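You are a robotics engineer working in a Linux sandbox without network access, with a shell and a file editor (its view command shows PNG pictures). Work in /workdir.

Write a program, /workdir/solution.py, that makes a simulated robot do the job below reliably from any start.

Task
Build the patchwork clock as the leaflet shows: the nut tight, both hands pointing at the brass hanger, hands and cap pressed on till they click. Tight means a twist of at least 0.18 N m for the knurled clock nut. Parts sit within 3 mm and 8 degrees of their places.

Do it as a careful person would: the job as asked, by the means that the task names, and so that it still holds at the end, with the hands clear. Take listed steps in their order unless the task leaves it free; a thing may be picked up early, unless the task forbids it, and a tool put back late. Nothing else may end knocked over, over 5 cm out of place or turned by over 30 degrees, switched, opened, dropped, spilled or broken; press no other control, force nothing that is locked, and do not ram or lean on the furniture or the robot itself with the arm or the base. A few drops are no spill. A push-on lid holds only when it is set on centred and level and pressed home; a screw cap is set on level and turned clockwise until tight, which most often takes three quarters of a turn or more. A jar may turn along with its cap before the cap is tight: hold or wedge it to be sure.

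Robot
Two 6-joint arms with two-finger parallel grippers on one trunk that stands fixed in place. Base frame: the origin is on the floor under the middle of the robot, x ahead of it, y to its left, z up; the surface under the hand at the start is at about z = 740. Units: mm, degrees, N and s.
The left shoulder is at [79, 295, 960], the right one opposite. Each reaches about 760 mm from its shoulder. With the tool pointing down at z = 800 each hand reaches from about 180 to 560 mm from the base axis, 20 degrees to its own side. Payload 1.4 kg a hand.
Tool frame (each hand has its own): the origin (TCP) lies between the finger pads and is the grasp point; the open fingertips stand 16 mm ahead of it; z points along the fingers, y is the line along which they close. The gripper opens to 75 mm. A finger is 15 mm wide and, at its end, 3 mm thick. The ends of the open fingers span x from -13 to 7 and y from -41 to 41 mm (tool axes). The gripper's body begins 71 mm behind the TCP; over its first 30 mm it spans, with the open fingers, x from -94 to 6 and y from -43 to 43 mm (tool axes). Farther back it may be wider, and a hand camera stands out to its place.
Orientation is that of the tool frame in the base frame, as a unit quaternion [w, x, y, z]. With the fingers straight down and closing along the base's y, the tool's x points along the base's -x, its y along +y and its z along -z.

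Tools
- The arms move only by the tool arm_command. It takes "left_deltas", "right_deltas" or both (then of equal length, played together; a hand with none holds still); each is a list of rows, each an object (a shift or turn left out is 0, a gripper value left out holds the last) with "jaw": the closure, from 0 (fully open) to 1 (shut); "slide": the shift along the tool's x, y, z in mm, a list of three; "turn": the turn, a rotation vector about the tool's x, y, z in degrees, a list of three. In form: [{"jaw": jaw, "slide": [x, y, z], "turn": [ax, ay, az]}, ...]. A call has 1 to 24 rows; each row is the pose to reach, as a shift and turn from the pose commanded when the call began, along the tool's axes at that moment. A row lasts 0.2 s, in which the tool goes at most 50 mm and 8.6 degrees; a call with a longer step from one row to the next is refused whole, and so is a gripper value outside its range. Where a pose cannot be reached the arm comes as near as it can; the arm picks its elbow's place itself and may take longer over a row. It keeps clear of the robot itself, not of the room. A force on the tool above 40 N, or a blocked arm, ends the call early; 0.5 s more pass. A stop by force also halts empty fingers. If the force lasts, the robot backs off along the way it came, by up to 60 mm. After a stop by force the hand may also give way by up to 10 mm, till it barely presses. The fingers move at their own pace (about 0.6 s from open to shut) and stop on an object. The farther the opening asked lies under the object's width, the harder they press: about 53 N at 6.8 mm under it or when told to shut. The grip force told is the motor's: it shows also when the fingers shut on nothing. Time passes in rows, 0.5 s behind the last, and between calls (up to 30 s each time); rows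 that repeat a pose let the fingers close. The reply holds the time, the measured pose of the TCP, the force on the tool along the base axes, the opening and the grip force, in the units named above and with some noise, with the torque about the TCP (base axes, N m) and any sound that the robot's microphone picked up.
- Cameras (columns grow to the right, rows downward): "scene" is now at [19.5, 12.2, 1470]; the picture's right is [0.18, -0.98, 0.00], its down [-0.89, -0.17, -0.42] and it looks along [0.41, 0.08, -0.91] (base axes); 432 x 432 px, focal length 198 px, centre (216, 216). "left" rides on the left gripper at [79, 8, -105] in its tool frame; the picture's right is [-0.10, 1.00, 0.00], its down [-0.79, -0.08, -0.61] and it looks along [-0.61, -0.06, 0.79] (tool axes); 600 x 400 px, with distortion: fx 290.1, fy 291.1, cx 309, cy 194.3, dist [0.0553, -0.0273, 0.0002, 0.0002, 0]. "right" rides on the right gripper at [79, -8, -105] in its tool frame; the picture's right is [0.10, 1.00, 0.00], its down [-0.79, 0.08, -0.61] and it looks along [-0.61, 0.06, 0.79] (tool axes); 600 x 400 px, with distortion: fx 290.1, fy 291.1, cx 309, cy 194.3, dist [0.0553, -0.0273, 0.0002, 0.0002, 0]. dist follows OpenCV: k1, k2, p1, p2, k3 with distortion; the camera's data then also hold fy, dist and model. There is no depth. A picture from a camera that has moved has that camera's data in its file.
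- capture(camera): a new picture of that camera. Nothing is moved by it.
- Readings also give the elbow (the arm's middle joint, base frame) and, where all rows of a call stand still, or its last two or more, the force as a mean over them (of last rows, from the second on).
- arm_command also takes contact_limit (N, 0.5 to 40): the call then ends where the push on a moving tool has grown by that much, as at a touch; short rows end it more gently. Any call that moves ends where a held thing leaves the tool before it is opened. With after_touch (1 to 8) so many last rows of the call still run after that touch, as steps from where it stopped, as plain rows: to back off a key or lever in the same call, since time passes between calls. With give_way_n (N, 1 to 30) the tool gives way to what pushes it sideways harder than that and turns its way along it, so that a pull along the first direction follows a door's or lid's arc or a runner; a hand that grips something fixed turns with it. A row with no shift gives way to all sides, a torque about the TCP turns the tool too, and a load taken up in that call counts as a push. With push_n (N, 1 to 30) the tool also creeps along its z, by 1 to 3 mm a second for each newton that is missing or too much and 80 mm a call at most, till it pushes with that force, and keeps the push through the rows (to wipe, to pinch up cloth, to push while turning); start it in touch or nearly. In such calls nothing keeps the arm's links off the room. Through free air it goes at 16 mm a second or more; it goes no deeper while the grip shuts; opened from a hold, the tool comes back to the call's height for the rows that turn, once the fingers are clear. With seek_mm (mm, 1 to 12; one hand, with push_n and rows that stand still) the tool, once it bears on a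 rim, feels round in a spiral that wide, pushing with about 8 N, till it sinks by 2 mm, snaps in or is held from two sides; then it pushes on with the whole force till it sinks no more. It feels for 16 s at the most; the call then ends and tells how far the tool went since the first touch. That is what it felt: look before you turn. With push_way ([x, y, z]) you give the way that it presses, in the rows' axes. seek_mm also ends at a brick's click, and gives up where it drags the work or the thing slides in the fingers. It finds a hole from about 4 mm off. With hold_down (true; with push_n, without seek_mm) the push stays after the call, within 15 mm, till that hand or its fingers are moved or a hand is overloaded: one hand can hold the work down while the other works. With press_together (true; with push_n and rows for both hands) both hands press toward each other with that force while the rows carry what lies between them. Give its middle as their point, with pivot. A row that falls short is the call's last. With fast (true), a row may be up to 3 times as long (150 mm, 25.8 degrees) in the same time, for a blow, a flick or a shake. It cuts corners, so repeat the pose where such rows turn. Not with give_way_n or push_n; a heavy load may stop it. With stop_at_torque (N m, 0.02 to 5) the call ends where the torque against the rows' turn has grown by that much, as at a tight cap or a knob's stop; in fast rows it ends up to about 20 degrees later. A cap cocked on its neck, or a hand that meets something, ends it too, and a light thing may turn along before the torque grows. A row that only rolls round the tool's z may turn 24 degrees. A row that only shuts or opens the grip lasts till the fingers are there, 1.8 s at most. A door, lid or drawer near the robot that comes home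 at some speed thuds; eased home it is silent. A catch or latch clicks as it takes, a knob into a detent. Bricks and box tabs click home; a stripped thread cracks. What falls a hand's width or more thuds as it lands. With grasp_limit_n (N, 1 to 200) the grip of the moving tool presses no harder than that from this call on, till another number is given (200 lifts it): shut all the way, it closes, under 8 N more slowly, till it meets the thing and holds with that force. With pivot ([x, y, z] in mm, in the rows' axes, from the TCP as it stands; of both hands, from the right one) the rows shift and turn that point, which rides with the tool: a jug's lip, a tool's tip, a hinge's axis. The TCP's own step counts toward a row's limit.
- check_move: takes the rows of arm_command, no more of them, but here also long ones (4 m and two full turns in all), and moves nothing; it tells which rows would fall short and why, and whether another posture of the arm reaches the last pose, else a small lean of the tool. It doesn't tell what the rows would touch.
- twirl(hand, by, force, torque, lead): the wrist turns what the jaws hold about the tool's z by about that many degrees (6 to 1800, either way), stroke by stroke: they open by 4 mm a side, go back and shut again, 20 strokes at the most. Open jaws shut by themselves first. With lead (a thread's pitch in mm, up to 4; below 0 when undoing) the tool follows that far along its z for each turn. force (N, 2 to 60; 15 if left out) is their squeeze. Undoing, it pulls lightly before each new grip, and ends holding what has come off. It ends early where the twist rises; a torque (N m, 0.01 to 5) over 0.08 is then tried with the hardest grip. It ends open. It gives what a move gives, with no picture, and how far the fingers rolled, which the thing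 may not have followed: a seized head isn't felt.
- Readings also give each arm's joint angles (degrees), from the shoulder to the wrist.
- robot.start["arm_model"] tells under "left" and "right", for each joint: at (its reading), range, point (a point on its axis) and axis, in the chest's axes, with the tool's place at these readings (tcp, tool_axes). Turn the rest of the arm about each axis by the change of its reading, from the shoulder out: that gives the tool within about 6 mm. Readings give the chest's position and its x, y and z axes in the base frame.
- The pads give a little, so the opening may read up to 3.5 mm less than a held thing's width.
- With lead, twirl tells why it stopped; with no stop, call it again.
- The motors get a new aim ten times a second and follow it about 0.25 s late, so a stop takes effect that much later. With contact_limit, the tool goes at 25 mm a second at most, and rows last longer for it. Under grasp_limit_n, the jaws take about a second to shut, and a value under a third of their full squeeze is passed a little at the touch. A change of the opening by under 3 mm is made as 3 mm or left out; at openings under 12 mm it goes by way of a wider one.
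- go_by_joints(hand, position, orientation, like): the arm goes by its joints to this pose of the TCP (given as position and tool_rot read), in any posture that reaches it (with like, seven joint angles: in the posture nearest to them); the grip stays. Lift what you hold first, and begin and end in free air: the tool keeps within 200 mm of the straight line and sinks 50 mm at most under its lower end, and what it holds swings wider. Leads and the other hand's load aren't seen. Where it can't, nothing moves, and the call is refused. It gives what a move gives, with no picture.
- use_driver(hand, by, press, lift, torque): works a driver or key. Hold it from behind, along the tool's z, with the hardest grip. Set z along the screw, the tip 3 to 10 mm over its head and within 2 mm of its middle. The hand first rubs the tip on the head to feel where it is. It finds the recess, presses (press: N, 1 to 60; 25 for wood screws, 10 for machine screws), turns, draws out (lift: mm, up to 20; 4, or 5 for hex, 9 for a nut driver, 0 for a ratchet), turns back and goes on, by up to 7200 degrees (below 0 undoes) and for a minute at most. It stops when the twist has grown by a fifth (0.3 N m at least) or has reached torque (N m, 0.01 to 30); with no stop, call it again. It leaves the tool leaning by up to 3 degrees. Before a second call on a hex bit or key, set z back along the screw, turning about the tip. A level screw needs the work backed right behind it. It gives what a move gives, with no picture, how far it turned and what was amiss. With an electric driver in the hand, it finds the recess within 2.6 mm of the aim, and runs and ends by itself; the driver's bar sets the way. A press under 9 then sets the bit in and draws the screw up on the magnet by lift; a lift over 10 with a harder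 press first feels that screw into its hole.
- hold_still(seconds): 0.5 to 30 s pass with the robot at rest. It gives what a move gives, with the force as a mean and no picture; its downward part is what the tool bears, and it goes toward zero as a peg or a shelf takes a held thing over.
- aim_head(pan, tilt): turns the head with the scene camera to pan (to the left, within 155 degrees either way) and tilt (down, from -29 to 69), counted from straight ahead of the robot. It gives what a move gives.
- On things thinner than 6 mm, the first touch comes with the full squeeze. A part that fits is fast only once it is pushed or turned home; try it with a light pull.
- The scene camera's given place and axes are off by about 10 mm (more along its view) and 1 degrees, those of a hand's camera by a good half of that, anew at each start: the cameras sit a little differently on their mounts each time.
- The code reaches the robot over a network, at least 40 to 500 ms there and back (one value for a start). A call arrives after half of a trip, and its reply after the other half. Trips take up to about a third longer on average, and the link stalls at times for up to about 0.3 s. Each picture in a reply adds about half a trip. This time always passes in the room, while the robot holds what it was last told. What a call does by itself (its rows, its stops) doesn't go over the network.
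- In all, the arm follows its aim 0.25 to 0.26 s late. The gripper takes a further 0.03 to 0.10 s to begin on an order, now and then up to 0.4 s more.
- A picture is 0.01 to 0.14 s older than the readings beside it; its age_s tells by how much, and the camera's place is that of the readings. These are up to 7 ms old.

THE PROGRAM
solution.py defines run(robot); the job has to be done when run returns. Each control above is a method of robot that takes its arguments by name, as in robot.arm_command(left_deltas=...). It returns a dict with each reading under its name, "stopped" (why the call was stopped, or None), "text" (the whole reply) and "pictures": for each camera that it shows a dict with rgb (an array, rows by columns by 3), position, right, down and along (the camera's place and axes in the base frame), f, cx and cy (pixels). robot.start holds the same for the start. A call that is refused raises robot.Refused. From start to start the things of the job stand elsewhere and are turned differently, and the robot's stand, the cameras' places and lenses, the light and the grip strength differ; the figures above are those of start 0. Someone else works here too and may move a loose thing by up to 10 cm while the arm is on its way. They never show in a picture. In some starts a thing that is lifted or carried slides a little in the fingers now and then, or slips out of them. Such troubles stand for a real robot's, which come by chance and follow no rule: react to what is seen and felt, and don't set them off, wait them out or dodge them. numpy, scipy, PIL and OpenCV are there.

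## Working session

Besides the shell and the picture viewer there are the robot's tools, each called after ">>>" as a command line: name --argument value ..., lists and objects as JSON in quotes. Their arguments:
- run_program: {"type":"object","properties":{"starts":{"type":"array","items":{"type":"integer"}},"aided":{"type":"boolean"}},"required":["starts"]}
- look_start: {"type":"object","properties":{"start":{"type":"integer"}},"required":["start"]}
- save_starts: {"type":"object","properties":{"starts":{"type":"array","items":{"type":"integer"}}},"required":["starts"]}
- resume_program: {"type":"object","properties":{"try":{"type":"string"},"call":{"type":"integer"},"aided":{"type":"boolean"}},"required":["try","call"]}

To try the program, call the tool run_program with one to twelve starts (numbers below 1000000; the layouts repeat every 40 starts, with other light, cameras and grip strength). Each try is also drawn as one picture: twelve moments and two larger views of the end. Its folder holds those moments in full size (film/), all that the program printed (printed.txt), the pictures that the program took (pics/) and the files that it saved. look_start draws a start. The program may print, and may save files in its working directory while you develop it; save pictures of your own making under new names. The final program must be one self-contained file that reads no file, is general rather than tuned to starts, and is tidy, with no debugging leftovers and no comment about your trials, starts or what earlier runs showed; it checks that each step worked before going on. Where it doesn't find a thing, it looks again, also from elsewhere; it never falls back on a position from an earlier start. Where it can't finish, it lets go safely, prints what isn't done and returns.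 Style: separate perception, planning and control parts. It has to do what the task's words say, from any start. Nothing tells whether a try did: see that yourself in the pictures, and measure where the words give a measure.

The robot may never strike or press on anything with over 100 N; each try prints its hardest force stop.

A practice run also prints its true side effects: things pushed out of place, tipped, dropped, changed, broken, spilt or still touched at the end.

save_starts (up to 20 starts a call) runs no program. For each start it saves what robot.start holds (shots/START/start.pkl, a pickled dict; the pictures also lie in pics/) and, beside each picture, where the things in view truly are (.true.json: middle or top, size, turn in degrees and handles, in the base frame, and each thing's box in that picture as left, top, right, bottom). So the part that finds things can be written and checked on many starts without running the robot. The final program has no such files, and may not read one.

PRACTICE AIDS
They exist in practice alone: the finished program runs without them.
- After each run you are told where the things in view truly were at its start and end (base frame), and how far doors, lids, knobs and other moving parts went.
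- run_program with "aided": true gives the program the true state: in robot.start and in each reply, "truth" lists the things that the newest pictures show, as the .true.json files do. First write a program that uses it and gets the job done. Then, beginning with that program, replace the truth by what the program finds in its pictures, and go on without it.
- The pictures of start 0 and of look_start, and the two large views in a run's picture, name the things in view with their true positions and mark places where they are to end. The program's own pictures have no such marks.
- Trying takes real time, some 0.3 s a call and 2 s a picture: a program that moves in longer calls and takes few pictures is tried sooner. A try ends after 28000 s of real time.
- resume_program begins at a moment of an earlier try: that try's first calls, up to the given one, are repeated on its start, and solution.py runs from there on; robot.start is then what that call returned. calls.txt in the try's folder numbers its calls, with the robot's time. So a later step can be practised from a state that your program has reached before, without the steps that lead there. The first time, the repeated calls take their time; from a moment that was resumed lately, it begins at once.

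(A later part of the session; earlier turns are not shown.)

```bash
cd /workdir && cat src/d_planning.py
```

```text
# ======================================================================== planning

HOVER = 42.0            # height from which a part or a seat is looked at before going down to it
SIGHT_LINE = np.array([-0.33, 0.0, 0.944])      # in tool axes, from the camera past the fingers
NUT_GRIP_HEIGHT = 22.3  # of the fingertips over the plate while they turn the nut
PRESS_REACH = 390.0     # out to here an arm is stiff enough to press hard and to work on the shaft
SAFE_Y = 520.0          # farther to the side than this, and than the parts, there may be a wall
HARDEST_PUSH = 38       # N, just short of the force at which the robot stops
RELAY_COST = 14.0       # what setting a part down and gripping it anew is worth, in the units of a stance's cost


class Part:
    """A loose part and where it was last seen."""

    def __init__(self, kind, pose):
        self.kind, self.pose = kind, pose

    @property
    def on_table(self):
        return self.pose.p[2] < TABLE_HEIGHT + 6 and self.pose.tilt < 4


class Heights:
    """A map of how high things stand, each grown sideways by a margin."""

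    CELL = 2.0

    def __init__(self, solids, margin):
        self.grid = np.full((500, 900), TABLE_HEIGHT, np.float32)
        for solid in sorted(solids, key=lambda s: s[:, 2].max()):
            outline, top = cv2.convexHull(self.cells(solid)[:, ::-1].astype(np.int32)), float(solid[:, 2].max())
            cv2.fillConvexPoly(self.grid, outline, top)
            cv2.polylines(self.grid, [outline], True, top, max(int(2 * margin / self.CELL), 1))

    def cells(self, points):
        return np.clip(np.round(points[:, :2] / self.CELL).astype(int) + [0, 450], 0, [499, 899])

    def clearance(self, points):
        return float((points[:, 2] - self.grid[tuple(self.cells(points).T)]).min())


class Scene:
    """What is known of the table: the plate, the parts built onto it, and the loose parts."""

    def __init__(self):
        self.plate = None
        self.built = []
        self.fast = set()                               # the kinds that are screwed tight or have clicked home
        self.skews = {}                                 # by how many degrees each hand is seen to miss the hanger
        self.loose = []
        self.blocked = []                               # stances that the robot's body is in the way of
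        self.setbacks = []                              # stances in which something went wrong
        self.spread = np.zeros((0, 2), np.float32)     # points on the table, around which it is known to go on

    @property
    def level_plate(self):
        return level_pose([*self.plate.p[:2], FACE_HEIGHT], self.plate.yaw)

    @property
    def safe_x(self):
        """How far out the tool may cross the table without nearing the leaflet behind the plate."""
        return 440.0 if self.plate is None else self.plate.p[0] + 60

    def plate_solids(self, bare=False):
        if self.plate is None:
            return []
        on_it = [] if bare else RIBS + [solid for kind, seat in self.built for solid in kind.at(seat)]
        return [self.level_plate(solid) for solid in [PLATE_DISC, HANGER, *SHAFT, *on_it]]

    def solids(self, without=(), bare=False):
        return self.plate_solids(bare) + [s for p in self.loose if p not in without for s in p.kind.at(p.pose)]

    def screens(self, plate, kind, pose, eye):
        """The solids on a plate that may hide from an eye some of the outline of a part in this pose."""
        level = plate.inverse()(pose.p)[2]
        if not kind.is_petal:
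            solids = [cylinder(radius, level + kind.height, top, 12) for radius, top in SHAFT_STEPS
                      if top > level + kind.height]
            solids += [solid for other, seat in self.built for solid in other.at(seat)
                       if other is not kind and (seat.p[2] > level + 3 or other.colour == kind.colour)]
        else:
            solids = SHAFT + [solid for other, seat in self.built for solid in other.at(seat) if not other.is_petal
                              or level < 13 and flat_distance(plate(seat.p), eye) < flat_distance(pose.p, eye) - 4]
        return [plate(solid) for solid in solids]

    def missing(self, kind):
        """How many parts of a kind are unaccounted for."""
        return kind.count - sum(part.kind is kind for part in self.loose) - sum(k is kind for k, _ in self.built)

    def free_seats(self, kind):
        return [seat for seat in SEATS[kind] if all(seat is not taken for _, taken in self.built)]

    def unfinished(self):
        """The kinds that are not yet in place and, where they should be, fast."""
        return [kind for kind in KINDS if self.free_seats(kind) or (kind in FASTENERS and kind not in self.fast)]

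    def doubtful(self):
        """The built parts that could still come off or be set right: the petals, or else the last on the shaft."""
        on_shaft = [(kind, seat) for kind, seat in self.built if not kind.is_petal]
        return on_shaft[-1:] or list(self.built)

    def alike(self, kind):
        """The solids of the known things that have this kind's colour."""
        placed = [(k, self.level_plate @ seat) for k, seat in self.built] + [(p.kind, p.pose) for p in self.loose]
        fixed = [self.level_plate(solid) for solid in (HANGER, *SHAFT)]
        return fixed + [solid for k, pose in placed if k.colour == kind.colour for solid in k.at(pose)]

    def free_spots(self, part, reserved=()):
        """Places between the things seen on the table that leave room around this part and the reserved places."""
        hull = cv2.convexHull(self.spread)
        spots = []
        for x in np.arange(250.0, self.safe_x + 60, 20):
            for y in np.arange(-420.0, 480, 20):
                room = min([flat_distance((x, y), other.pose.p) - other.kind.radius
                            for other in self.loose if other is not part]
                           + [flat_distance((x, y), place) - PLATE_RADIUS - 20 for place in (self.plate.p, *reserved)]
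                           + [flat_distance((x, y), self.plate(HANGER.mean(0))) - 20]) - part.kind.radius
                if room > 12 and cv2.pointPolygonTest(hull, (x, y), True) > (part.kind.radius - 30):
                    spots.append((np.array([x, y, TABLE_HEIGHT]), room))
        return spots


def body_clearance(kin, q):
    """Roughly how far the hand is from being held off by the robot's platform or by the foot of its own arm."""
    centres = kin.as_read(q - kin.offsets)(HAND_SPHERES[:, :3])
    beyond = abs(centres - KEEP_OUT_MIDDLE) - KEEP_OUT_HALF_SIZE
    platform = np.linalg.norm(np.maximum(beyond, 0), axis=1) + np.minimum(beyond.max(1), 0)
    foot = np.hypot(np.linalg.norm((centres - kin.base)[:, :2], axis=1), np.maximum(centres[:, 2] - 975, 0))
    return float(min((platform - HAND_SPHERES[:, 3]).min(), (foot - HAND_SPHERES[:, 4]).min()))


def wrist_sideways(kin, q):
    """How far to the side of the robot's middle the bulk of the wrist reaches."""
    return float(abs(kin.chain(q)[1][3:, 1]).max()) + 55


class Grip:
    """The tool's pose in a part's frame; the tool leans about the closing line, which lies in the part's plane.

    line: the middle, the bearing and the length of that line; tips: their height over the part's underside;
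    exact: whether the grip serves to fit the part; short: by how much the middles of the pads stop short of the line.
    """

    def __init__(self, line, lean, tips=0.0, exact=True, short=0.0):
        middle, across, self.span = line
        self.lean, self.tips, self.exact = lean, tips, exact
        self.opening = min(self.span + 14, FULL_OPENING)
        leaning = rot_y(-lean) @ TOOL_DOWN
        self.tool = level_pose([*middle, 0], across - 90) @ Pose(self.offset(leaning), leaning).shifted([-short, 0, 0])

    def offset(self, leaning):
        pad = PAD_OUTLINE @ leaning.T
        lowest, chord = pad[:, 2].argmin(), 5.0 if self.span > 30 else 3.5
        ends = [np.interp(pad[lowest, 2] + chord, side[:, 2], side[:, 0]) for side in (pad[lowest::-1], pad[lowest:])]
        return [-np.mean(ends), 0, self.tips - pad[lowest, 2]]


class Pinch(Grip):
    """A grip from any side, with the ends of the pads at a height in the part, for a part that lies anyhow."""

    def offset(self, leaning):
        return UP * self.tips - leaning @ [-0.5, 0, 11.5]


def closing_lines(kind):
    """The lines along which the fingers can close on a part: those that serve to fit it, and the others."""
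    if kind.is_round:
        return [((0, 0), 90, 2 * kind.radius)], []
    if kind.is_hand:
        return ([((0, 0), way + skew, 18.0) for way in (90, -90) for skew in (0, -20, 20)],
                [((0, 0), way + skew, 18.0) for way in (0, 180) for skew in (-45, -22, 0, 22, 45)])
    crosswise = [((-3.2, 5.6), 24, 57.5), ((14.9, 1.0), 75, 36.3)]
    return ([((0, 0), way, 58.9) for way in (0, 180)],
            [((x, y * side), way + across * side, span)
             for (x, y), across, span in crosswise for side in (1, -1) for way in (0, 180)])


def grips_of(kind):
    """To be fitted, a petal is held by its top half, so that the inner finger stays clear of its neighbours."""
    best, others = closing_lines(kind)
    grips = [Grip(line, lean, 2.0, False) for line in others for lean in (-25, -15, 0, 25, 35, 40, 45)]
    for line, lean in itertools.product(best, range(-25, 46, 5)):
        if kind.is_petal:
            grips.append(Grip(line, lean, *((5.3, True) if 15 <= lean <= 35 else (2.0, False))))
        else:
            grips.append(Grip(line, lean))
    return grips


def far_grips_of(kind):
    """Rough grips for the very end of an arm's reach; the part turns to fit the pads as they close."""
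    narrow_end = [((-17, 0), way, 20.0) for way in (90, -90)] if kind.is_petal else []
    return [Grip((middle, across + skew, span), 47, 2.0 * kind.is_petal, False, short)
            for middle, across, span in sum(closing_lines(kind), narrow_end) for skew in (0, -8, 8, -16, 16)
            for short in (0, 4)]


GRIPS = {kind: grips_of(kind) for kind in KINDS}
FAR_GRIPS = {kind: far_grips_of(kind) for kind in KINDS}
PINCHES = {kind: [Pinch(line, lean, kind.height / 2, False) for line in sum(closing_lines(kind), [])
                  for lean in range(-180, 180, 10)] for kind in KINDS}


class Stance:
    """An arm with a grip on a part in a given pose. Its cost is infinite where the arm can't do that."""

    def __init__(self, scene, arm, kind, pose, grip):
        self.arm, self.pose, self.grip = arm, pose, grip
        self.tool = pose @ grip.tool
        self.cost = np.inf
        lean, slope = -np.degrees(np.arcsin(np.clip(self.tool.R[2, :2], -1, 1)))
        across = max(pose.p[1] * arm.kin.sign - 120, 0)
        if self.tool.R[2, 2] > -0.6 or abs(slope) > 40 or across > 50:
            return
        self.q = arm.kin.inverse(self.tool)
        if arm.kin.margin(self.q) < 5:
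            return
        above = arm.kin.inverse(self.tool.raised(15))
        if arm.kin.margin(above) < 4:
            return
        self.cramp = max(20 - min(body_clearance(arm.kin, q) for q in (self.q, above)), 0)
        if self.cramp > 28 or any(arm is other.arm and np.linalg.norm(self.tool.step_to(other.tool)) < 2
                                  for other in scene.blocked):
            return
        body = self.tool(BODY_CLOUD)
        overhang = max(body[:, 0].max() - max(scene.safe_x + 90, pose.p[0] + 45), 0)
        overhang += max(abs(body[:, 1]).max() - max(SAFE_Y, abs(pose.p[1]) + 45), 0)
        overhang += 2 * max(wrist_sideways(arm.kin, self.q) - max(SAFE_Y, abs(pose.p[1]) + 25), 0)
        eye, nearest = self.hover(arm.mount.p), pose.p - [min(kind.radius, 30), 0, 0]
        screened = max(PLATFORM_FRONT + 15 - np.interp(PLATFORM_HEIGHTS, [nearest[2], eye[2]], [nearest[0], eye[0]]).min(), 0)
        setbacks = sum(arm is other.arm and np.linalg.norm(self.tool.step_to(other.tool)) < 14 for other in scene.setbacks)
        stretch = max(flat_distance(pose.p, arm.kin.base) - PRESS_REACH, 0) * (pose.p[2] > FACE_HEIGHT + 8)
        blade_hidden = kind.is_hand * (2 if grip.tool.R[0, 0] < 0 else 8 * abs(grip.tool.R[1, 0]))
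        self.cost = (0.2 * abs(lean - (20 if kind.is_petal else 5)) + 0.3 * abs(slope) + 0.01 * abs(self.q[5])
                     + 0.4 * max(14 - arm.kin.margin(self.q), 0) + 0.5 * max(-36 - self.q[2], 0) + 0.1 * stretch
                     + 0.6 * screened + 0.5 * overhang + 0.1 * across + 0.03 * self.cramp ** 2 + 5 * setbacks
                     + (blade_hidden if grip.exact else 3))

    @property
    def hover(self):
        return self.tool.shifted([min(self.cramp, 25), 0, HOVER])

    def is_clear(self, heights, opening):
        fingers = np.vstack(finger_points(FINGER_CLOUD, opening))
        return heights.clearance(self.tool(fingers)) > -2 and heights.clearance(self.tool(BODY_CLOUD)) > 6


def turns_of(kind, pose, step=15):
    """The poses that are as good as this one."""
    return [pose @ level_pose([0, 0, 0], yaw) for yaw in range(0, 360, step)] if kind.is_round else [pose]


def stances(scene, arms, kind, poses, grips, heights, opening=None):
    found = [Stance(scene, arm, kind, pose, grip) for arm in arms for pose in poses for grip in grips]
    return sorted((s for s in found if s.cost < np.inf and s.is_clear(heights, opening or s.grip.opening)),
                  key=lambda s: s.cost)


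def pick_stances(scene, arms, part, ignored=()):
    choices = [GRIPS, FAR_GRIPS] if part.on_table else [PINCHES]
    for (bare, margin), grips in itertools.product([(False, 3), (False, 0), (True, 0)], choices):
        heights = Heights(scene.solids([part, *ignored], bare), margin)
        found = stances(scene, arms, part.kind, turns_of(part.kind, part.pose), grips[part.kind], heights)
        if found:
            return found
    return []


def seat_stances(scene, arms, kind, seat):
    """Ways to hold a part at its seat. A petal that is out of level reach is canted, its near end first."""
    heights = Heights(scene.solids(bare=True), 1)
    grips = [grip for grip in GRIPS[kind] if grip.exact]
    pose = scene.level_plate @ seat
    for cant in (0, 3, 6, 9) if kind.is_petal else (0,):
        poses = [pose @ Pose([0, 0, 29 * np.sin(np.radians(cant))], rot_y(-cant))] if cant else turns_of(kind, pose)
        found = stances(scene, arms, kind, poses, grips, heights, grips[0].span + 3)
        if found:
            return found
    return []


class Plan:
    """One carry: a part goes from a stance to its seat or, with no seat, to a better place on the table."""

    def __init__(self, part, start, end, seat, cost):
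        self.part, self.start, self.end, self.seat, self.cost = part, start, end, seat, cost


def best_pair(starts, ends):
    cheapest = {}
    for end in ends:
        cheapest.setdefault((end.arm, end.grip), end)
    pairs = [(start, cheapest[start.arm, start.grip]) for start in starts if (start.arm, start.grip) in cheapest]
    return min(pairs, key=lambda pair: pair[0].cost + 2 * pair[1].cost, default=None)


def plan_relay(scene, part, starts, ends):
    """Where to set a part down so that one of the best grips for its seat can take it up."""
    def distinct(options, limit):
        chosen = {}
        for option in options:
            chosen.setdefault((option.arm, option.grip), option)
        return list(chosen.values())[:limit]

    kind, heights = part.kind, Heights(scene.solids([part]), 8)
    ends = distinct([end for end in ends if end.cost < ends[0].cost + 3], 3)
    starts = distinct([start for start in starts if start.arm is ends[0].arm], 2) + distinct(starts, 3)

    def awkwardness(spot, room):
        return (sum(abs(flat_distance(spot, s.arm.kin.base) - 350) for s in (starts[-1], ends[0]))
                + 0.3 * flat_distance(spot, part.pose.p) - 3 * min(room, 45))

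    best = None
    for count, (spot, _) in enumerate(sorted(scene.free_spots(part), key=lambda s: awkwardness(*s))[:150]):
        if best and count > 10:
            break
        poses = [level_pose(spot, yaw) for yaw in range(0, 360, 20) if flat_distance(spot, part.pose.p) > 15
                 or abs(wrap(yaw - part.pose.yaw)) > 25 and not kind.is_round]
        for group in [poses] if kind.is_round else [[pose] for pose in poses]:
            downs, ups = ([(Stance(scene, s.arm, kind, pose, s.grip), s) for s in side for pose in group]
                          for side in (starts, ends))
            downs, ups = ([(here.cost + there.cost, here, there) for here, there in side
                           if here.cost < np.inf and here.is_clear(heights, here.grip.opening)]
                          for side in (downs, ups))
            if downs and ups:
                (down_cost, down, start), (up_cost, _, _) = (min(side, key=lambda o: o[0]) for side in (downs, ups))
                if best is None or down_cost + 2 * up_cost < best.cost:
                    best = Plan(part, start, down, None, down_cost + 2 * up_cost)
    return best


def plan_righting(scene, part, starts, reserved=()):
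    """Where to set down a part that lies anyhow, turned as near to upright as the hand can lean."""
    kind, heights = part.kind, Heights(scene.solids([part]), 8)
    options = [(start.cost + 0.25 * abs(lean) + 0.4 * tilt + 0.6 * max(tilt - 35, 0), index, lean)
               for index, start in enumerate(starts) for lean in range(-35, 41, 5)
               for tilt in [abs(wrap(start.grip.lean - lean))]]
    spots = scene.free_spots(part, reserved)
    for cost, index, lean in sorted(options)[:40]:
        start = starts[index]
        arm, grip = start.arm, start.grip
        turned = Pose(R=rot_y(-lean) @ TOOL_DOWN @ grip.tool.R.T)
        pads = (turned @ grip.tool)(np.vstack(finger_points(PAD_OUTLINE, grip.span)))
        turned = turned.raised(-np.vstack([pads, *kind.at(turned)])[:, 2].min())
        spots.sort(key=lambda s: abs(flat_distance(s[0], arm.kin.base) - 330) + 0.3 * flat_distance(s[0], part.pose.p)
                   - 3 * min(s[1], 45))
        poses = [level_pose(spot, yaw) @ turned for spot, _ in spots[:12] for yaw in range(0, 360, 30)]
        downs = stances(scene, [arm], kind, poses, [grip], heights)
        if downs:
            return Plan(part, start, downs[0], None, cost)
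    return None


def plan_clearing(scene, arms, part):
    """A carry that takes away a neighbour which keeps the hand from a part."""
    near = [other for other in scene.loose if other is not part and flat_distance(other.pose.p, part.pose.p) < 190]
    for others in [[other] for other in near] + list(itertools.combinations(near, 2)):
        for stance in pick_stances(scene, arms, part, others)[:1]:
            return plan_righting(scene, others[0], pick_stances(scene, arms, others[0]), [stance.tool(PALM.mean(0))])
    return None


def plan_carry(scene, arms, parts, seats):
    """The next carry for these alike parts and their free seats; None if there is no way."""
    starts = {part: pick_stances(scene, arms, part) for part in parts}
    for part in parts:
        if not starts[part]:
            plan = plan_clearing(scene, arms, part)
        else:
            plan = None if part.on_table else plan_righting(scene, part, starts[part])
        if plan:
            return plan
    parts = [part for part in parts if part.on_table]
    if not parts:
        return None
    ends = {seat: seat_stances(scene, arms, parts[0].kind, seat) for seat in seats}
    options = []
    for part in filter(starts.get, parts):
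        for seat in filter(ends.get, seats):
            relay_cost = starts[part][0].cost + 2 * ends[seat][0].cost + RELAY_COST
            options.append((relay_cost - 2 * ends[seat][0].cost, part, seat, None))
            pair = best_pair(starts[part], ends[seat])
            if pair:
                options.append((pair[0].cost + 2 * (pair[1].cost - ends[seat][0].cost), part, seat, pair))

    def with_the_rest(option):
        rest = [other[0] for other in options if other[1] is not option[1] and other[2] is not option[2]]
        return 1.01 * option[0] + min(rest, default=0)

    for cost, part, seat, pair in sorted(options, key=with_the_rest):
        plan = Plan(part, *pair, seat, cost) if pair else plan_relay(scene, part, starts[part], ends[seat])
        if plan:
            return plan
    return next(filter(None, (plan_righting(scene, part, starts[part]) for part in parts)), None)


def plan_shift(scene, arms):
    """A better place for a plate that is hard to reach or crowds a part, and the parts to clear away first."""
    now = scene.level_plate
    parts = [(part, np.vstack(part.kind.at(part.pose))[:, :2]) for part in scene.loose if part.on_table]
    hanger = now.R[:2, 0] * 108

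    def crowded(place, gap):
        return [part for part, points in parts
                if np.linalg.norm(points - place, axis=1).min() < PLATE_RADIUS + gap
                or np.linalg.norm(points - place - hanger, axis=1).min() < 12 + gap]

    stuck = crowded(now.p[:2], 2)

    def cost(place, gap=12):
        stretch = min(flat_distance(place, arm.kin.base) for arm in arms) - PRESS_REACH
        return (max(place[0] - 470, 320 - place[0], abs(place[1]) - 250, 0 if scene.unfinished()[0].is_petal else stretch, 0)
                + 0.15 * flat_distance(place, now.p) + sum(60 if part in stuck else 25 for part in crowded(place, gap)))

    if cost(now.p[:2], 2) < 22:
        return None, []
    best = min((now.p[:2] + [x, y] for x in range(-120, 81, 5) for y in range(-120, 121, 10) if np.hypot(x, y) >= 20),
               key=cost)
    if cost(best) > cost(now.p[:2], 2) - 15:
        return None, []
    return np.r_[best, FACE_HEIGHT], [part for part in crowded(best, 12) if part not in stuck]


def plan_slide(scene, arms, place):
    """The stance from which the plate can be slid to a place, held by its shaft or by the medallion on it."""
    span, tips = (2 * SHAFT_STEPS[-1][0], 18.0) if scene.free_seats(MEDALLION) else (2 * MEDALLION.radius, 15.0)
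    heights, options = Heights([solid for kind, seat in scene.built if kind.is_hand
                                for solid in kind.at(scene.level_plate @ seat)], 2), []
    for arm, lean, pose in itertools.product(arms, range(-20, 41, 10), turns_of(NUT, scene.level_plate, 30)):
        grip = Grip(((0, 0), 90, span), lean, tips)
        pair = [Stance(scene, arm, NUT, at, grip) for at in (pose, Pose(place, pose.R))]
        if pair[0].is_clear(heights, grip.opening):
            options.append((pair[0].cost + pair[1].cost, pair[0]))
    cost, start = min(options, key=lambda option: option[0])
    return start if cost < np.inf else None


def plan_press(scene, arms, kind):
    """The stance in which both fingertips stand on top of a part on the shaft, on either side of the shaft."""
    def cost(stance):
        command = stance.q + stance.arm.wind_up(FINGERTIP, -HARDEST_PUSH * UP, q=stance.q)
        return stance.cost + abs(stance.grip.lean) + 0.5 * max(10 - body_clearance(stance.arm.kin, command), 0)

    span = 2.0 if kind is CAP else 2 * kind.hole + 3
    grips = [Grip(((0, 0), 90, span), lean, kind.height) for lean in (-5, 0, 5, 10)]
    found = stances(scene, arms, kind, turns_of(NUT, scene.level_plate @ SEATS[kind][0]), grips,
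                    Heights([s for part in scene.loose for s in part.kind.at(part.pose)], 3), span)
    return min(found, key=cost, default=None)


def plan_strokes(scene, arms):
    """The stance from which the nut can be turned clockwise the farthest, and by how many degrees."""
    heights, best = Heights(scene.solids(bare=True), 1), (-np.inf, None, 0)
    seat = scene.level_plate.raised(NUT_GRIP_HEIGHT)
    for arm, grip in itertools.product(arms, GRIPS[NUT]):
        ring = [Stance(scene, arm, NUT, seat @ level_pose([0, 0, 0], -yaw), grip) for yaw in range(0, 360, 10)]
        good = [s.cost < 25 and s.cramp < 8 and arm.kin.margin(s.q) > 9 and s.is_clear(heights, 40) for s in ring]
        for first in np.flatnonzero(good):
            run = [ring[first]]
            while len(run) < 19 and good[(first + len(run)) % 36]:
                if abs(ring[(first + len(run)) % 36].q - run[-1].q).max() > 25:
                    break
                run.append(ring[(first + len(run)) % 36])
            worth = 10 * len(run) - 2 * abs(grip.lean) - 2 * np.mean([stance.cost for stance in run])
            if worth > best[0] and len(run) > 3:
                best = (worth, run[0], 10 * (len(run) - 1))
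    return best[1:]


class Search:
    """Where a seat's mouth may truly lie around the place at which it is seen, given the strokes that missed it.

    clearance: by how much the mouth is wider than what goes into it, a side; span: how far out the strokes end.
    """

    def __init__(self, clearance, span):
        steps = np.linspace(-3, 3, 41)
        self.spots = np.array([[x, y] for x in steps for y in steps])
        self.clearance, self.span = clearance, span
        self.odds = 1 / (1 + np.square(self.spots).sum(1) / 1.5) ** 3
        self.pull = 1.2                                 # the friction (N) that a stroke has to overcome
        self.start = self.end = None

    def passed(self, start, end):
        """How surely a stroke finds the mouth, for each place where it may lie."""
        stroke = (end - start)[:2]
        along = np.clip((self.spots - start[:2]) @ stroke / (stroke @ stroke + 1e-6), 0, 1)
        return ramp(self.clearance - np.linalg.norm(start[:2] + np.outer(along, stroke) - self.spots, axis=1), 0, 0.8)

    def next_stroke(self, here, handy):
        """The best shift from where the last stroke has ended; strokes along the handy way go the truest."""
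        def promise(end):
            stroke = (end - here)[:2]
            return (self.odds @ self.passed(here, end)) * (1 + abs(stroke @ handy[:2]) / (np.linalg.norm(stroke) + 1))

        if self.start is not None:
            self.odds *= 1 - 0.75 * self.passed(self.start, here)
            shortfall = (self.end - here)[:2] @ (self.end - self.start)[:2] / flat_distance(self.end, self.start)
            self.pull = np.clip(self.pull + 0.15 * shortfall, 0.4, 2.6)
        self.start, self.end = here, max((self.span * rot_z(angle)[:, 0] for angle in range(0, 360, 8)), key=promise)
        return (self.end - here)[:2]


def view_poses(scene, arm, target, distance, lowest):
    """Tool poses, with their joints, from which a point shows in the free upper part of the picture."""
    found = []
    for lean in range(-20, 51, 10):
        for roll in range(-90, 91, 30):
            for aside in (-20, 0, 20):
                R = rot_z(bearing(target - arm.kin.base)) @ rot_x(aside) @ rot_y(-lean) @ rot_z(roll) @ TOOL_DOWN
                tool = Pose(target - distance * R @ SIGHT_LINE - R @ arm.mount.p, R)
                q = arm.kin.inverse(tool)
                if (arm.kin.margin(q) > 8 and tool.p[2] > lowest and body_clearance(arm.kin, q) > 25
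                        and 190 < tool.p[0] < scene.safe_x and -90 < -arm.kin.sign * tool.p[1] < SAFE_Y - 50
                        and wrist_sideways(arm.kin, q) < SAFE_Y + 20):
                    slant = np.degrees(np.arccos(-(R @ SIGHT_LINE)[2]))
                    found.append((slant + 0.25 * abs(roll) + 0.3 * abs(aside), tool, q))
    return [(tool, q) for _, tool, q in sorted(found, key=lambda f: f[0])]


def varied(poses, count, trait):
    """Of (tool, joints) pairs, the first and those that differ the most from it and from each other in a trait."""
    chosen = poses[:1]
    while len(chosen) < min(count, len(poses)):
        chosen.append(max(poses, key=lambda pose: min(np.linalg.norm(trait(*pose) - trait(*c)) for c in chosen)))
    return [tool for tool, _ in sorted(chosen, key=lambda pose: pose[1][5])]


def air_path(scene, arm, goal, load):
    """Joint waypoints to a tool pose that keep the gripper, and the points of its load, over everything."""
    kin, start = arm.kin, arm.tool
    corners = [start, goal]
    if flat_distance(start.p, goal.p) > 110 or min(start.p[0], goal.p[0]) < 235:
        corners[1:1] = [pose.shifted([np.clip(x, 300, scene.safe_x) - x, 0, 0])
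                        for pose, x in ((pose, pose(FINGERTIP)[0]) for pose in (start, goal))]
    joints = [arm.q] + [kin.nearest(pose, FINGERTIP) for pose in corners[1:]]
    poses = []
    for a, b, qa, qb in zip(corners, corners[1:], joints, joints[1:]):
        steps = int(max(np.linalg.norm(a.p - b.p) / 20, abs(qb - qa).max() / 6)) + 1
        for share in np.linspace(0, 1, steps + 1)[bool(poses):]:
            pose = kin.forward(qa + (qb - qa) * share)
            poses.append(pose.shifted(a(FINGERTIP) + (b(FINGERTIP) - a(FINGERTIP)) * share - pose(FINGERTIP)))
    heights = Heights(scene.solids(), 22)
    cloud = np.vstack([gripper_cloud(arm.opening), *load])
    need = np.array([max(14 - heights.clearance(pose(cloud)), 0) for pose in poses])
    apart = abs(np.subtract.outer(np.arange(len(poses)), np.arange(len(poses))))
    lift = np.maximum(need - 12 * np.maximum(apart - 2, 0), 0).max(1)
    poses = ([poses[0].raised(h) for h in np.arange(8, lift[0], 8)] + [p.raised(h) for p, h in zip(poses, lift)]
             + [poses[-1].raised(h) for h in np.arange(0, lift[-1], 8)[::-1]])
    return [kin.nearest(pose, FINGERTIP) for pose in poses]
```

```bash
cd /workdir && sed -n 1,400p src/f_task.py
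```

```text
# ======================================================================== the job


class Hold:
    """A part in the fingers: its pose on the tool, and how surely its height there is known."""

    def __init__(self, arm, part, grip, pose, height_spread):
        self.arm, self.part, self.kind, self.grip = arm, part, part.kind, grip
        self.pose = self.expected = pose
        self.height_spread, self.width, self.agreement = height_spread, arm.opening, 0.0

    @property
    def is_empty(self):
        return self.arm.opening < 0.55 * self.width

    @property
    def where(self):
        return self.arm.tool @ self.pose

    def tool_for(self, pose):
        return pose @ self.pose.inverse()

    def correct_height(self, error):
        """Takes a height found by touch. The camera can only have erred along its line of sight."""
        sight = self.pose.p - self.arm.mount.p
        self.pose = self.expected = self.pose.shifted(sight * error / (self.arm.tool.R[2] @ sight))
        self.height_spread = 0.25

    def fit(self, view, behind, start, spread, reaches):
        start = view.tool @ start
        closing, up = view.tool.R[:, 1], start.R[:, 2]
        axes = nearest_rotation(np.column_stack([np.cross(closing, up), closing, up]))
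        return fit_part(view, self.kind, start, spread, behind, reaches, axes)

    def measure(self, view, behind=()):
        """Refits the part in the fingers, allowing for its having slid; behind: solids that may hide some of it."""
        spin = 0.1 if self.kind.is_round else 4
        fits = [self.fit(view, behind, self.expected @ level_pose([0, 0, 0], yaw),
                         [1.5, 0.6, self.height_spread, 0.7, 1.5, spin], (4, 3, 2))
                for yaw in ((0, -9, 9) if self.kind.is_hand else [0])]
        fit = max(fits, key=lambda f: f.points * f.agreement * (1.2 if f is fits[0] else 1))
        if fit.agreement < max(0.8 * self.agreement, 0.5):
            starts = [Pose([x, 0, z]) @ self.pose for x in (-5, 0, 5) for z in (0, 5)]
            slid = max((self.fit(view, behind, start, [4, 0.6, 3, 2, 8, 2 * spin], (9, 5, 3, 2)) for start in starts),
                       key=lambda f: f.agreement)
            if slid.agreement > fit.agreement + 0.1:
                fit, self.expected, self.height_spread = slid, view.tool.inverse() @ slid.pose, 1.5
        if fit.agreement < 0.35:
            raise Trouble(f"the {self.kind.name} does not show in the fingers")
        self.pose, self.agreement = view.tool.inverse() @ fit.pose, max(fit.agreement, 0.9 * self.agreement)


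class Builder:
    """Builds the clock step by step, checking each step in the hand cameras' pictures."""

    NUT_PRESS = 14.0                    # N; pressed down so hard, the plate does not turn along with the nut
    NUT_TWIST = 0.3                     # N m, well over what counts as tight
    GRIPPED_PUSH = 28                   # N; about here a part slides in the fingers
    HAND_SKEW = 8.0                     # degrees by which a hand may miss the hanger
    TURNS = 9                           # the most that are spent on one part
    LANDINGS = 4                        # how often a part is brought down on its seat before it is gripped anew

    def __init__(self, robot):
        self.arms = [Arm(robot, side) for side in ("left", "right")]
        self.scene = Scene()
        self.hold = None
        self.haven = None               # where the held part can be put back
        self.last_seen = None           # where to begin looking for a part that has gone missing

    # ---------------------------------------------------------------- moving about

    def travel(self, arm, tool, opening=None):
        load = [filled(self.hold.pose(s), 3) for s in self.hold.kind.solids] if self.hold else []
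        if not arm.in_step:
            arm.get_in_step()
        jaw = None if opening is None else 1 - opening / FULL_OPENING
        arm.follow(air_path(self.scene, arm, tool, load), jaw=jaw)

    def park(self, arm):
        home = Pose([250, -380 * arm.kin.sign, 930], TOOL_DOWN)
        if np.linalg.norm(arm.tool.p - home.p) > 25:
            self.travel(arm, home, FULL_OPENING)

    def use(self, arm):
        for other in self.arms:
            if other is not arm:
                self.park(other)
                other.in_step = False       # a stop of one arm resets the other's command too

    # ---------------------------------------------------------------- finding things

    def look_at(self, arm, target, distance):
        poses = view_poses(self.scene, arm, np.array(target, float), distance, 860)
        if not poses:
            return None
        self.use(arm)
        self.travel(arm, poses[0][0], FULL_OPENING)
        return arm.look()

    def sweep(self, arm, shift=0.0):
        """Pictures of this arm's half of the table."""
        targets = [(x, 420) for x in (220, 350, 490, 660)] + [(x, 120) for x in (660, 490, 350, 220)]
        views = [self.look_at(arm, [x + shift, -arm.kin.sign * (y + shift), TABLE_HEIGHT], max(340, x - 200))
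                 for x, y in targets]
        return [view for view in views if view]

    def take_stock(self):
        """Looks over the table, calibrates both arms on the plate and lists the parts."""
        scene, views, under_hands = self.scene, {}, [arm.tool.p for arm in self.arms]
        for arm in self.arms:
            views[arm] = self.sweep(arm)
            arm.white = np.median([table_colour(view.raw) for view in views[arm]], axis=0)
            arm.mount = fit_fingers(views[arm][:3], arm.mount)
            views[arm] = [View(v.picture, v.reading, v.tool, arm.mount, v.opening, arm.white) for v in views[arm]]
        for _ in range(3):
            if self.calibrate(views):
                break
            views = {arm: self.sweep(arm, 45) for arm in self.arms}
        else:
            raise Trouble("the plate is nowhere to be seen")
        self.list_parts([view for arm in self.arms for view in views[arm]], KINDS)
        scene.spread = np.float32([*under_hands, *(part.pose.p for part in scene.loose), *scene.plate(PLATE_DISC)])[:, :2].copy()

    def calibrate(self, views):
        """Finds the plate in each arm's pictures and adds more of it; tells whether these agree on the arms' errors.

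        The arm that looks first also looks last, so that it shows if the plate is moved in between.
        """
        scene, shots, sightings = self.scene, [], []
        found = [find_plate(view, [450, 0], 320) for arm in self.arms for view in views[arm]]
        if not any(found):
            return False
        scene.plate = max(filter(None, found), key=lambda fit: fit.points).pose
        for arm in self.arms[::-1]:
            poses = [pose for distance in (260, 330, 420, 500)
                     for pose in view_poses(scene, arm, scene.level_plate.p, distance, 870)[:25]]
            shots += [(arm, tool) for tool in varied(poses, 6, lambda tool, q: q * [2, 1, 1, 1, 1.5, 0.5])]
        for arm, tool in shots + shots[2:3]:
            self.use(arm)
            self.travel(arm, tool)
            views[arm].append(arm.look())
        for arm, view in ((arm, view) for arm in self.arms for view in views[arm]):
            fit = find_plate(view, scene.plate.p, 130)
            if fit and fit.agreement > 0.6 and fit.visible > 0.5:
                fit.pose = nearest_hour(fit.pose, scene.plate.yaw)
                sightings.append((arm, view, fit))
        models, plate, agreeing = calibrate(self.arms, sightings)
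        if (len(agreeing) < len(sightings) - 1 or any((abs(kin.offsets) > 7 * kin.OFFSET_SPREADS).any() for kin in models)
                or any(sum(arm is seen_by for seen_by, _, _ in agreeing) < 4 for arm in self.arms)
                or any(view is views[self.arms[-1]][-1] for _, view, _ in set(sightings) - set(agreeing))):
            return False
        hanger = sum(hanger_votes(view, fit.pose) for _, view, fit in agreeing).argmax()
        scene.plate = plate @ Pose(R=PETAL_SEATS[hanger].R)
        for arm, kin in zip(self.arms, models):
            arm.kin = kin
            for view in views[arm]:
                view.place(kin.forward(view.reading + kin.offsets), arm.mount)
        return True

    def list_parts(self, views, kinds):
        """Adds the likeliest sightings of these kinds to the loose parts, as many as are missing."""
        scene = self.scene
        for kind, pose in gather_sightings(views, kinds, scene.level_plate, scene.plate_solids()):
            if scene.missing(kind) and all(flat_distance(pose.p, part.pose.p) > 20 for part in scene.loose):
                scene.loose.append(Part(kind, pose))

    def look_around(self, target, count=3):
        """Pictures of a place from several sides."""
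        for arm in sorted(self.arms, key=lambda arm: flat_distance(arm.kin.base, target)):
            poses = [pose for distance in (270, 340, 430)
                     for pose in view_poses(self.scene, arm, target, distance, 860)[:30]]
            if len(poses) > 3:
                self.use(arm)
                views = []
                for tool in varied(poses, count, lambda tool, q: tool.R @ SIGHT_LINE):
                    self.travel(arm, tool, FULL_OPENING)
                    views.append(arm.look())
                return views
        return []

    def inspect(self, kind, place):
        """Looks closely around a place for missing parts of a kind, however they lie."""
        scene, views = self.scene, self.look_around(place)
        for pose in find_strays(views, kind, scene.alike(kind))[:scene.missing(kind)]:
            pose = right_side_up(views, kind, pose, UP if self.last_seen is None else self.last_seen.R[:, 2])
            if pose.tilt < 20 and pose(kind.middle)[2] < TABLE_HEIGHT + kind.height / 2 + 3.5:
                pose = level_pose([*pose.p[:2], TABLE_HEIGHT], pose.yaw)
            seats = [seat for seat in scene.free_seats(kind) if np.linalg.norm(scene.plate(seat.p) - pose.p) < 7
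                     and self.shows_seated(self.plate_sightings(views), kind, seat)]
            if seats:
                scene.built.append((kind, seats[0]))
            else:
                scene.loose.append(Part(kind, pose))
        self.list_parts(views, [kind])

    def search(self, kind):
        """Finds the missing parts of a kind: where something was last lost, on the plate, or anywhere else."""
        scene = self.scene
        for place in (self.last_seen, scene.level_plate):
            if scene.missing(kind) and place is not None:
                self.inspect(kind, np.array([*place.p[:2], TABLE_HEIGHT + 15]))
        self.last_seen = None
        for shift, arm in itertools.product((0, 45), self.arms):
            if scene.missing(kind):
                views = self.sweep(arm, shift)
                self.list_parts(views, [kind])
                for pose in find_strays(views, kind, scene.alike(kind))[:3]:
                    if scene.missing(kind):
                        self.inspect(kind, pose.p)
        if not any(part.kind is kind for part in scene.loose) and scene.free_seats(kind):
            raise Trouble(f"the {kind.name} is nowhere to be seen")

    def review_plate(self):
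        """Finds the plate anew and strikes off the parts that no longer sit on it."""
        scene = self.scene
        for _ in range(2):
            views = self.look_around(scene.level_plate.p)
            plate = plate_in_views(views, scene.plate, scene.built)
            if plate is None:
                continue
            before, scene.plate = scene.plate, plate
            if flat_distance(before.p, scene.plate.p) < 30:
                sightings = self.plate_sightings(views)
                for kind, seat in scene.doubtful():
                    if sightings and not self.shows_seated(sightings, kind, seat) and kind not in scene.fast:
                        scene.built.remove((kind, seat))
                        scene.skews.pop(kind, None)
                return
        raise Trouble("the plate is nowhere to be seen")

    def plate_sightings(self, views):
        """The pictures that show the plate, each with the plate's pose as seen in it."""
        scene = self.scene
        fits = [refit_plate(view, scene.level_plate, scene.built) for view in views]
        return [(view, fit.pose) for view, fit in zip(views, fits) if fit.agreement > 0.5]

    def shows_seated(self, sightings, kind, seat):
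        """Whether a sighting shows a part on its seat; for a petal, half of them must. Notes how well a hand points."""
        scene, skews = self.scene, []
        slack = 0 if kind.is_petal or kind in scene.fast else (FREE_DROPS[kind] - seat.p[2]) / 2
        for view, plate in sightings:
            pose = plate @ seat.raised(slack)
            seen = seated_pose(view, kind, pose, scene.screens(plate, kind, pose, view.camera.p))
            if seen is not None:
                skews.append(wrap(seen.yaw - pose.yaw))
        if skews and kind.is_hand:
            scene.skews[kind] = float(np.median(skews))
        return len(skews) >= max(kind.is_petal * len(sightings) / 2, 1)

    def check_seat(self, arm, kind, seat):
        """Makes sure, from above a part that the arm has just left, that it sits in its place."""
        view = arm.look()
        self.sight_plate(view)
        if not self.shows_seated([(view, self.scene.plate)], kind, seat) and kind not in self.scene.fast:
            raise Trouble(f"the {kind.name} does not seem to sit in its place")

    def sight_part(self, arm, part):
        """Finds a part from the pose in which the arm hovers over it."""
        view, known = arm.look(), part.pose
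        self.last_seen = known
        if part.on_table:
            fits = find_parts(view, part.kind, TABLE_HEIGHT, lambda p: flat_distance(p, known.p) < 130)
            fits = [fit for fit in fits if all(flat_distance(fit.pose.p, other.pose.p) > 20
                                               for other in self.scene.loose if other is not part)]
        else:
            fits = [fit_part(view, part.kind, known, [6, 6, 2, 5, 5, 6], (), (10, 6, 3, 2))]
            fits = [fit for fit in fits if fit.agreement > 0.35]
        if not fits:
            self.scene.loose.remove(part)
            raise Moved(f"the {part.kind.name} is no longer there")
        pose = min(fits, key=lambda fit: flat_distance(fit.pose.p, known.p)).pose
        if not part.on_table:
            part.pose, change = pose, known.step_to(pose)
            if np.linalg.norm(change[:3]) > 8 or np.linalg.norm(change[3:]) > 10:
                raise Moved(f"the {part.kind.name} has moved")
            return pose
        part.pose = level_pose([*pose.p[:2], TABLE_HEIGHT], known.yaw if part.kind.is_round else pose.yaw)
        if shows_slot(view, part.kind, part.kind.overturned(pose)) > 0.5:
            part.pose = part.kind.overturned(part.pose)
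            raise Moved(f"the {part.kind.name} lies upside down")
        if flat_distance(pose.p, known.p) > 15 or abs(wrap(part.pose.yaw - known.yaw)) > 8:
            raise Moved(f"the {part.kind.name} has moved")
        return Pose(pose.p, part.pose.R)

    def sight_plate(self, view, near=False):
        """Refits the plate as this arm sees it now."""
        scene = self.scene
        others = self.hold.kind.at(view.tool @ self.hold.pose) if self.hold else []
        fits = []
        if near:
            fits.append(fit_plate(view, scene.plate, [2, 2, 1.5, 0.3, 0.3, 0.5], scene.built, others, (5, 3, 2)))
        if not fits or fits[0].agreement < 0.7:
            fits.append(refit_plate(view, scene.level_plate, scene.built, others))
        fit = max(fits, key=lambda fit: fit.agreement)
        if fit.agreement < 0.5 or fit.points < 40:
            raise Trouble("the plate is not where it was")
        scene.plate = fit.pose

    def observe(self, near=True):
        """One picture for both the held part and the plate."""
        hold, view = self.hold, self.hold.arm.look()
        self.sight_plate(view, near)
        hold.measure(view, self.scene.screens(self.scene.plate, hold.kind, hold.where, view.camera.p))

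    # ---------------------------------------------------------------- taking up and setting down

    def straddle(self, arm, kind, pose, grip):
        """Lands the open fingertips on the table, centred on a small part, and gives that part's pose."""
        for _ in range(3):
            goal = (pose @ grip.tool).raised(-grip.tips)(FINGERTIP)
            arm.poise(FINGERTIP, goal, (1.0, 5.0), 0.7)
            arm.sink(FINGERTIP, goal[2] - 4)
            view = arm.look()
            table = arm.tool(np.vstack(finger_points(PAD_OUTLINE, arm.opening)))[:, 2].min()
            start = Pose(view.on_plane(view.project(pose.p), table)[0], pose.R)
            fit = fit_part(view, kind, start, [2, 2, 0.1, 0.3, 0.3, 0.1], (), (5, 3, 2))
            pose = fit.pose if fit.agreement > 0.45 else start
            miss = arm.tool.inverse()((pose @ grip.tool).raised(-grip.tips)(FINGERTIP))
            if abs(miss[0]) < 1.2:
                break
        return pose

    def pick(self, part, stance):
        arm, grip, kind = stance.arm, stance.grip, part.kind
        part.pose = stance.pose             # a round part counts as turned the way it is gripped
        self.use(arm)
        self.travel(arm, stance.hover, grip.opening)
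        pose = self.sight_part(arm, part)
        tool = pose @ grip.tool
        away = UP - tool.R[:, 1] * tool.R[2, 1]
        rise = np.vstack(kind.at(pose))[:, 2].max() + 6 - tool(PAD_OUTLINE)[:, 2].min()
        arm.line(tool.shifted(away * max(rise, kind.height + 4)), 7)
        fit = fit_part(arm.look(), kind, pose, [3, 3, kind.depth_spread, 0.3, 0.3, 0.1 if kind.is_round else 3], (), (8, 4, 2))
        if fit.visible > 0.5:
            if fit.agreement < (0.45 if part.on_table else 0.25):
                raise Moved(f"the {kind.name} has moved")
            pose = fit.pose
        tool = pose @ grip.tool
        arm.line(tool.shifted(6 * away), 3)
        self.scene.loose.remove(part)
        by_touch = part.on_table and not kind.is_petal
        if by_touch:
            pose = self.straddle(arm, kind, pose, grip)
        elif grip.exact:
            arm.poise(FINGERTIP, tool(FINGERTIP), (-1.0, 1.0), 1.0)
        else:
            arm.poise(FINGERTIP, tool(FINGERTIP), (-1.2, 2.2), 1.5)
        arm.squeeze(20 if kind.is_petal or kind is MEDALLION else 200)
        if not grip.span - (5 if grip.exact else 22) < arm.opening < grip.span + (2 if grip.exact else 12):
            raise Trouble(f"the fingers missed the {kind.name}")
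        held = arm.tool.inverse() @ pose
        held.p[1] = grip.tool.inverse().p[1]
        self.hold = Hold(arm, part, grip, held, 0.25 if by_touch else 1.0)
        if fit.visible > 0.8 and part.on_table and not by_touch:
            self.hold.measure(arm.look())
            self.hold.expected = self.hold.pose
        arm.rise(24, 1)

    def release(self, gap=8.0):
        hold, self.hold = self.hold, None
        self.last_seen = hold.where
        hold.arm.relax()
        hold.arm.open(hold.width + gap)
        hold.arm.rise(HOVER)

    def set_down(self, pose, blindly=False):
        """Puts the held part on the table. Unless it was seen to sit well in the fingers, it must be found anew."""
        hold, arm = self.hold, self.hold.arm
        self.travel(arm, hold.tool_for(pose.raised(24)))
        if not blindly:
            hold.measure(arm.look())
        arm.line(hold.tool_for(pose.raised(5 if blindly else 3)))
        arm.sink(hold.pose.p, pose.p[2] - 5)
        if not blindly:
            self.scene.loose.append(Part(hold.kind, level_pose([*hold.where.p[:2], TABLE_HEIGHT], hold.where.yaw)))
        self.release(12)

    # ---------------------------------------------------------------- fitting parts

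    def feel_for(self, search, point, mouth, depth, strokes):
        """Slides a point of the held part to and fro on a rim; tells whether it sank into the mouth beside it.

        mouth: where on the plate that seems to be; depth: how far the part can sink there.
        """
        hold, arm, scene = self.hold, self.hold.arm, self.scene
        push, corrections = (5.5, (0, 1.5)) if hold.kind.is_petal else (7.5, (-1, 1))

        def offset():
            return scene.plate.inverse()(hold.where(point)) - mouth

        search.start = None
        for count in range(strokes + 1):
            if count:
                handy = scene.plate.R.T @ np.cross(UP, hold.where(point) - arm.kin.base)
                shift = search.next_stroke(offset(), handy / np.linalg.norm(handy))
                arm.drag(hold.pose(point), scene.plate.R[:, :2] @ shift, search.pull)
            arm.wiggle(hold.pose(point), push)
            if offset()[2] + arm.YIELD * push < -0.7 * depth - 0.5:
```

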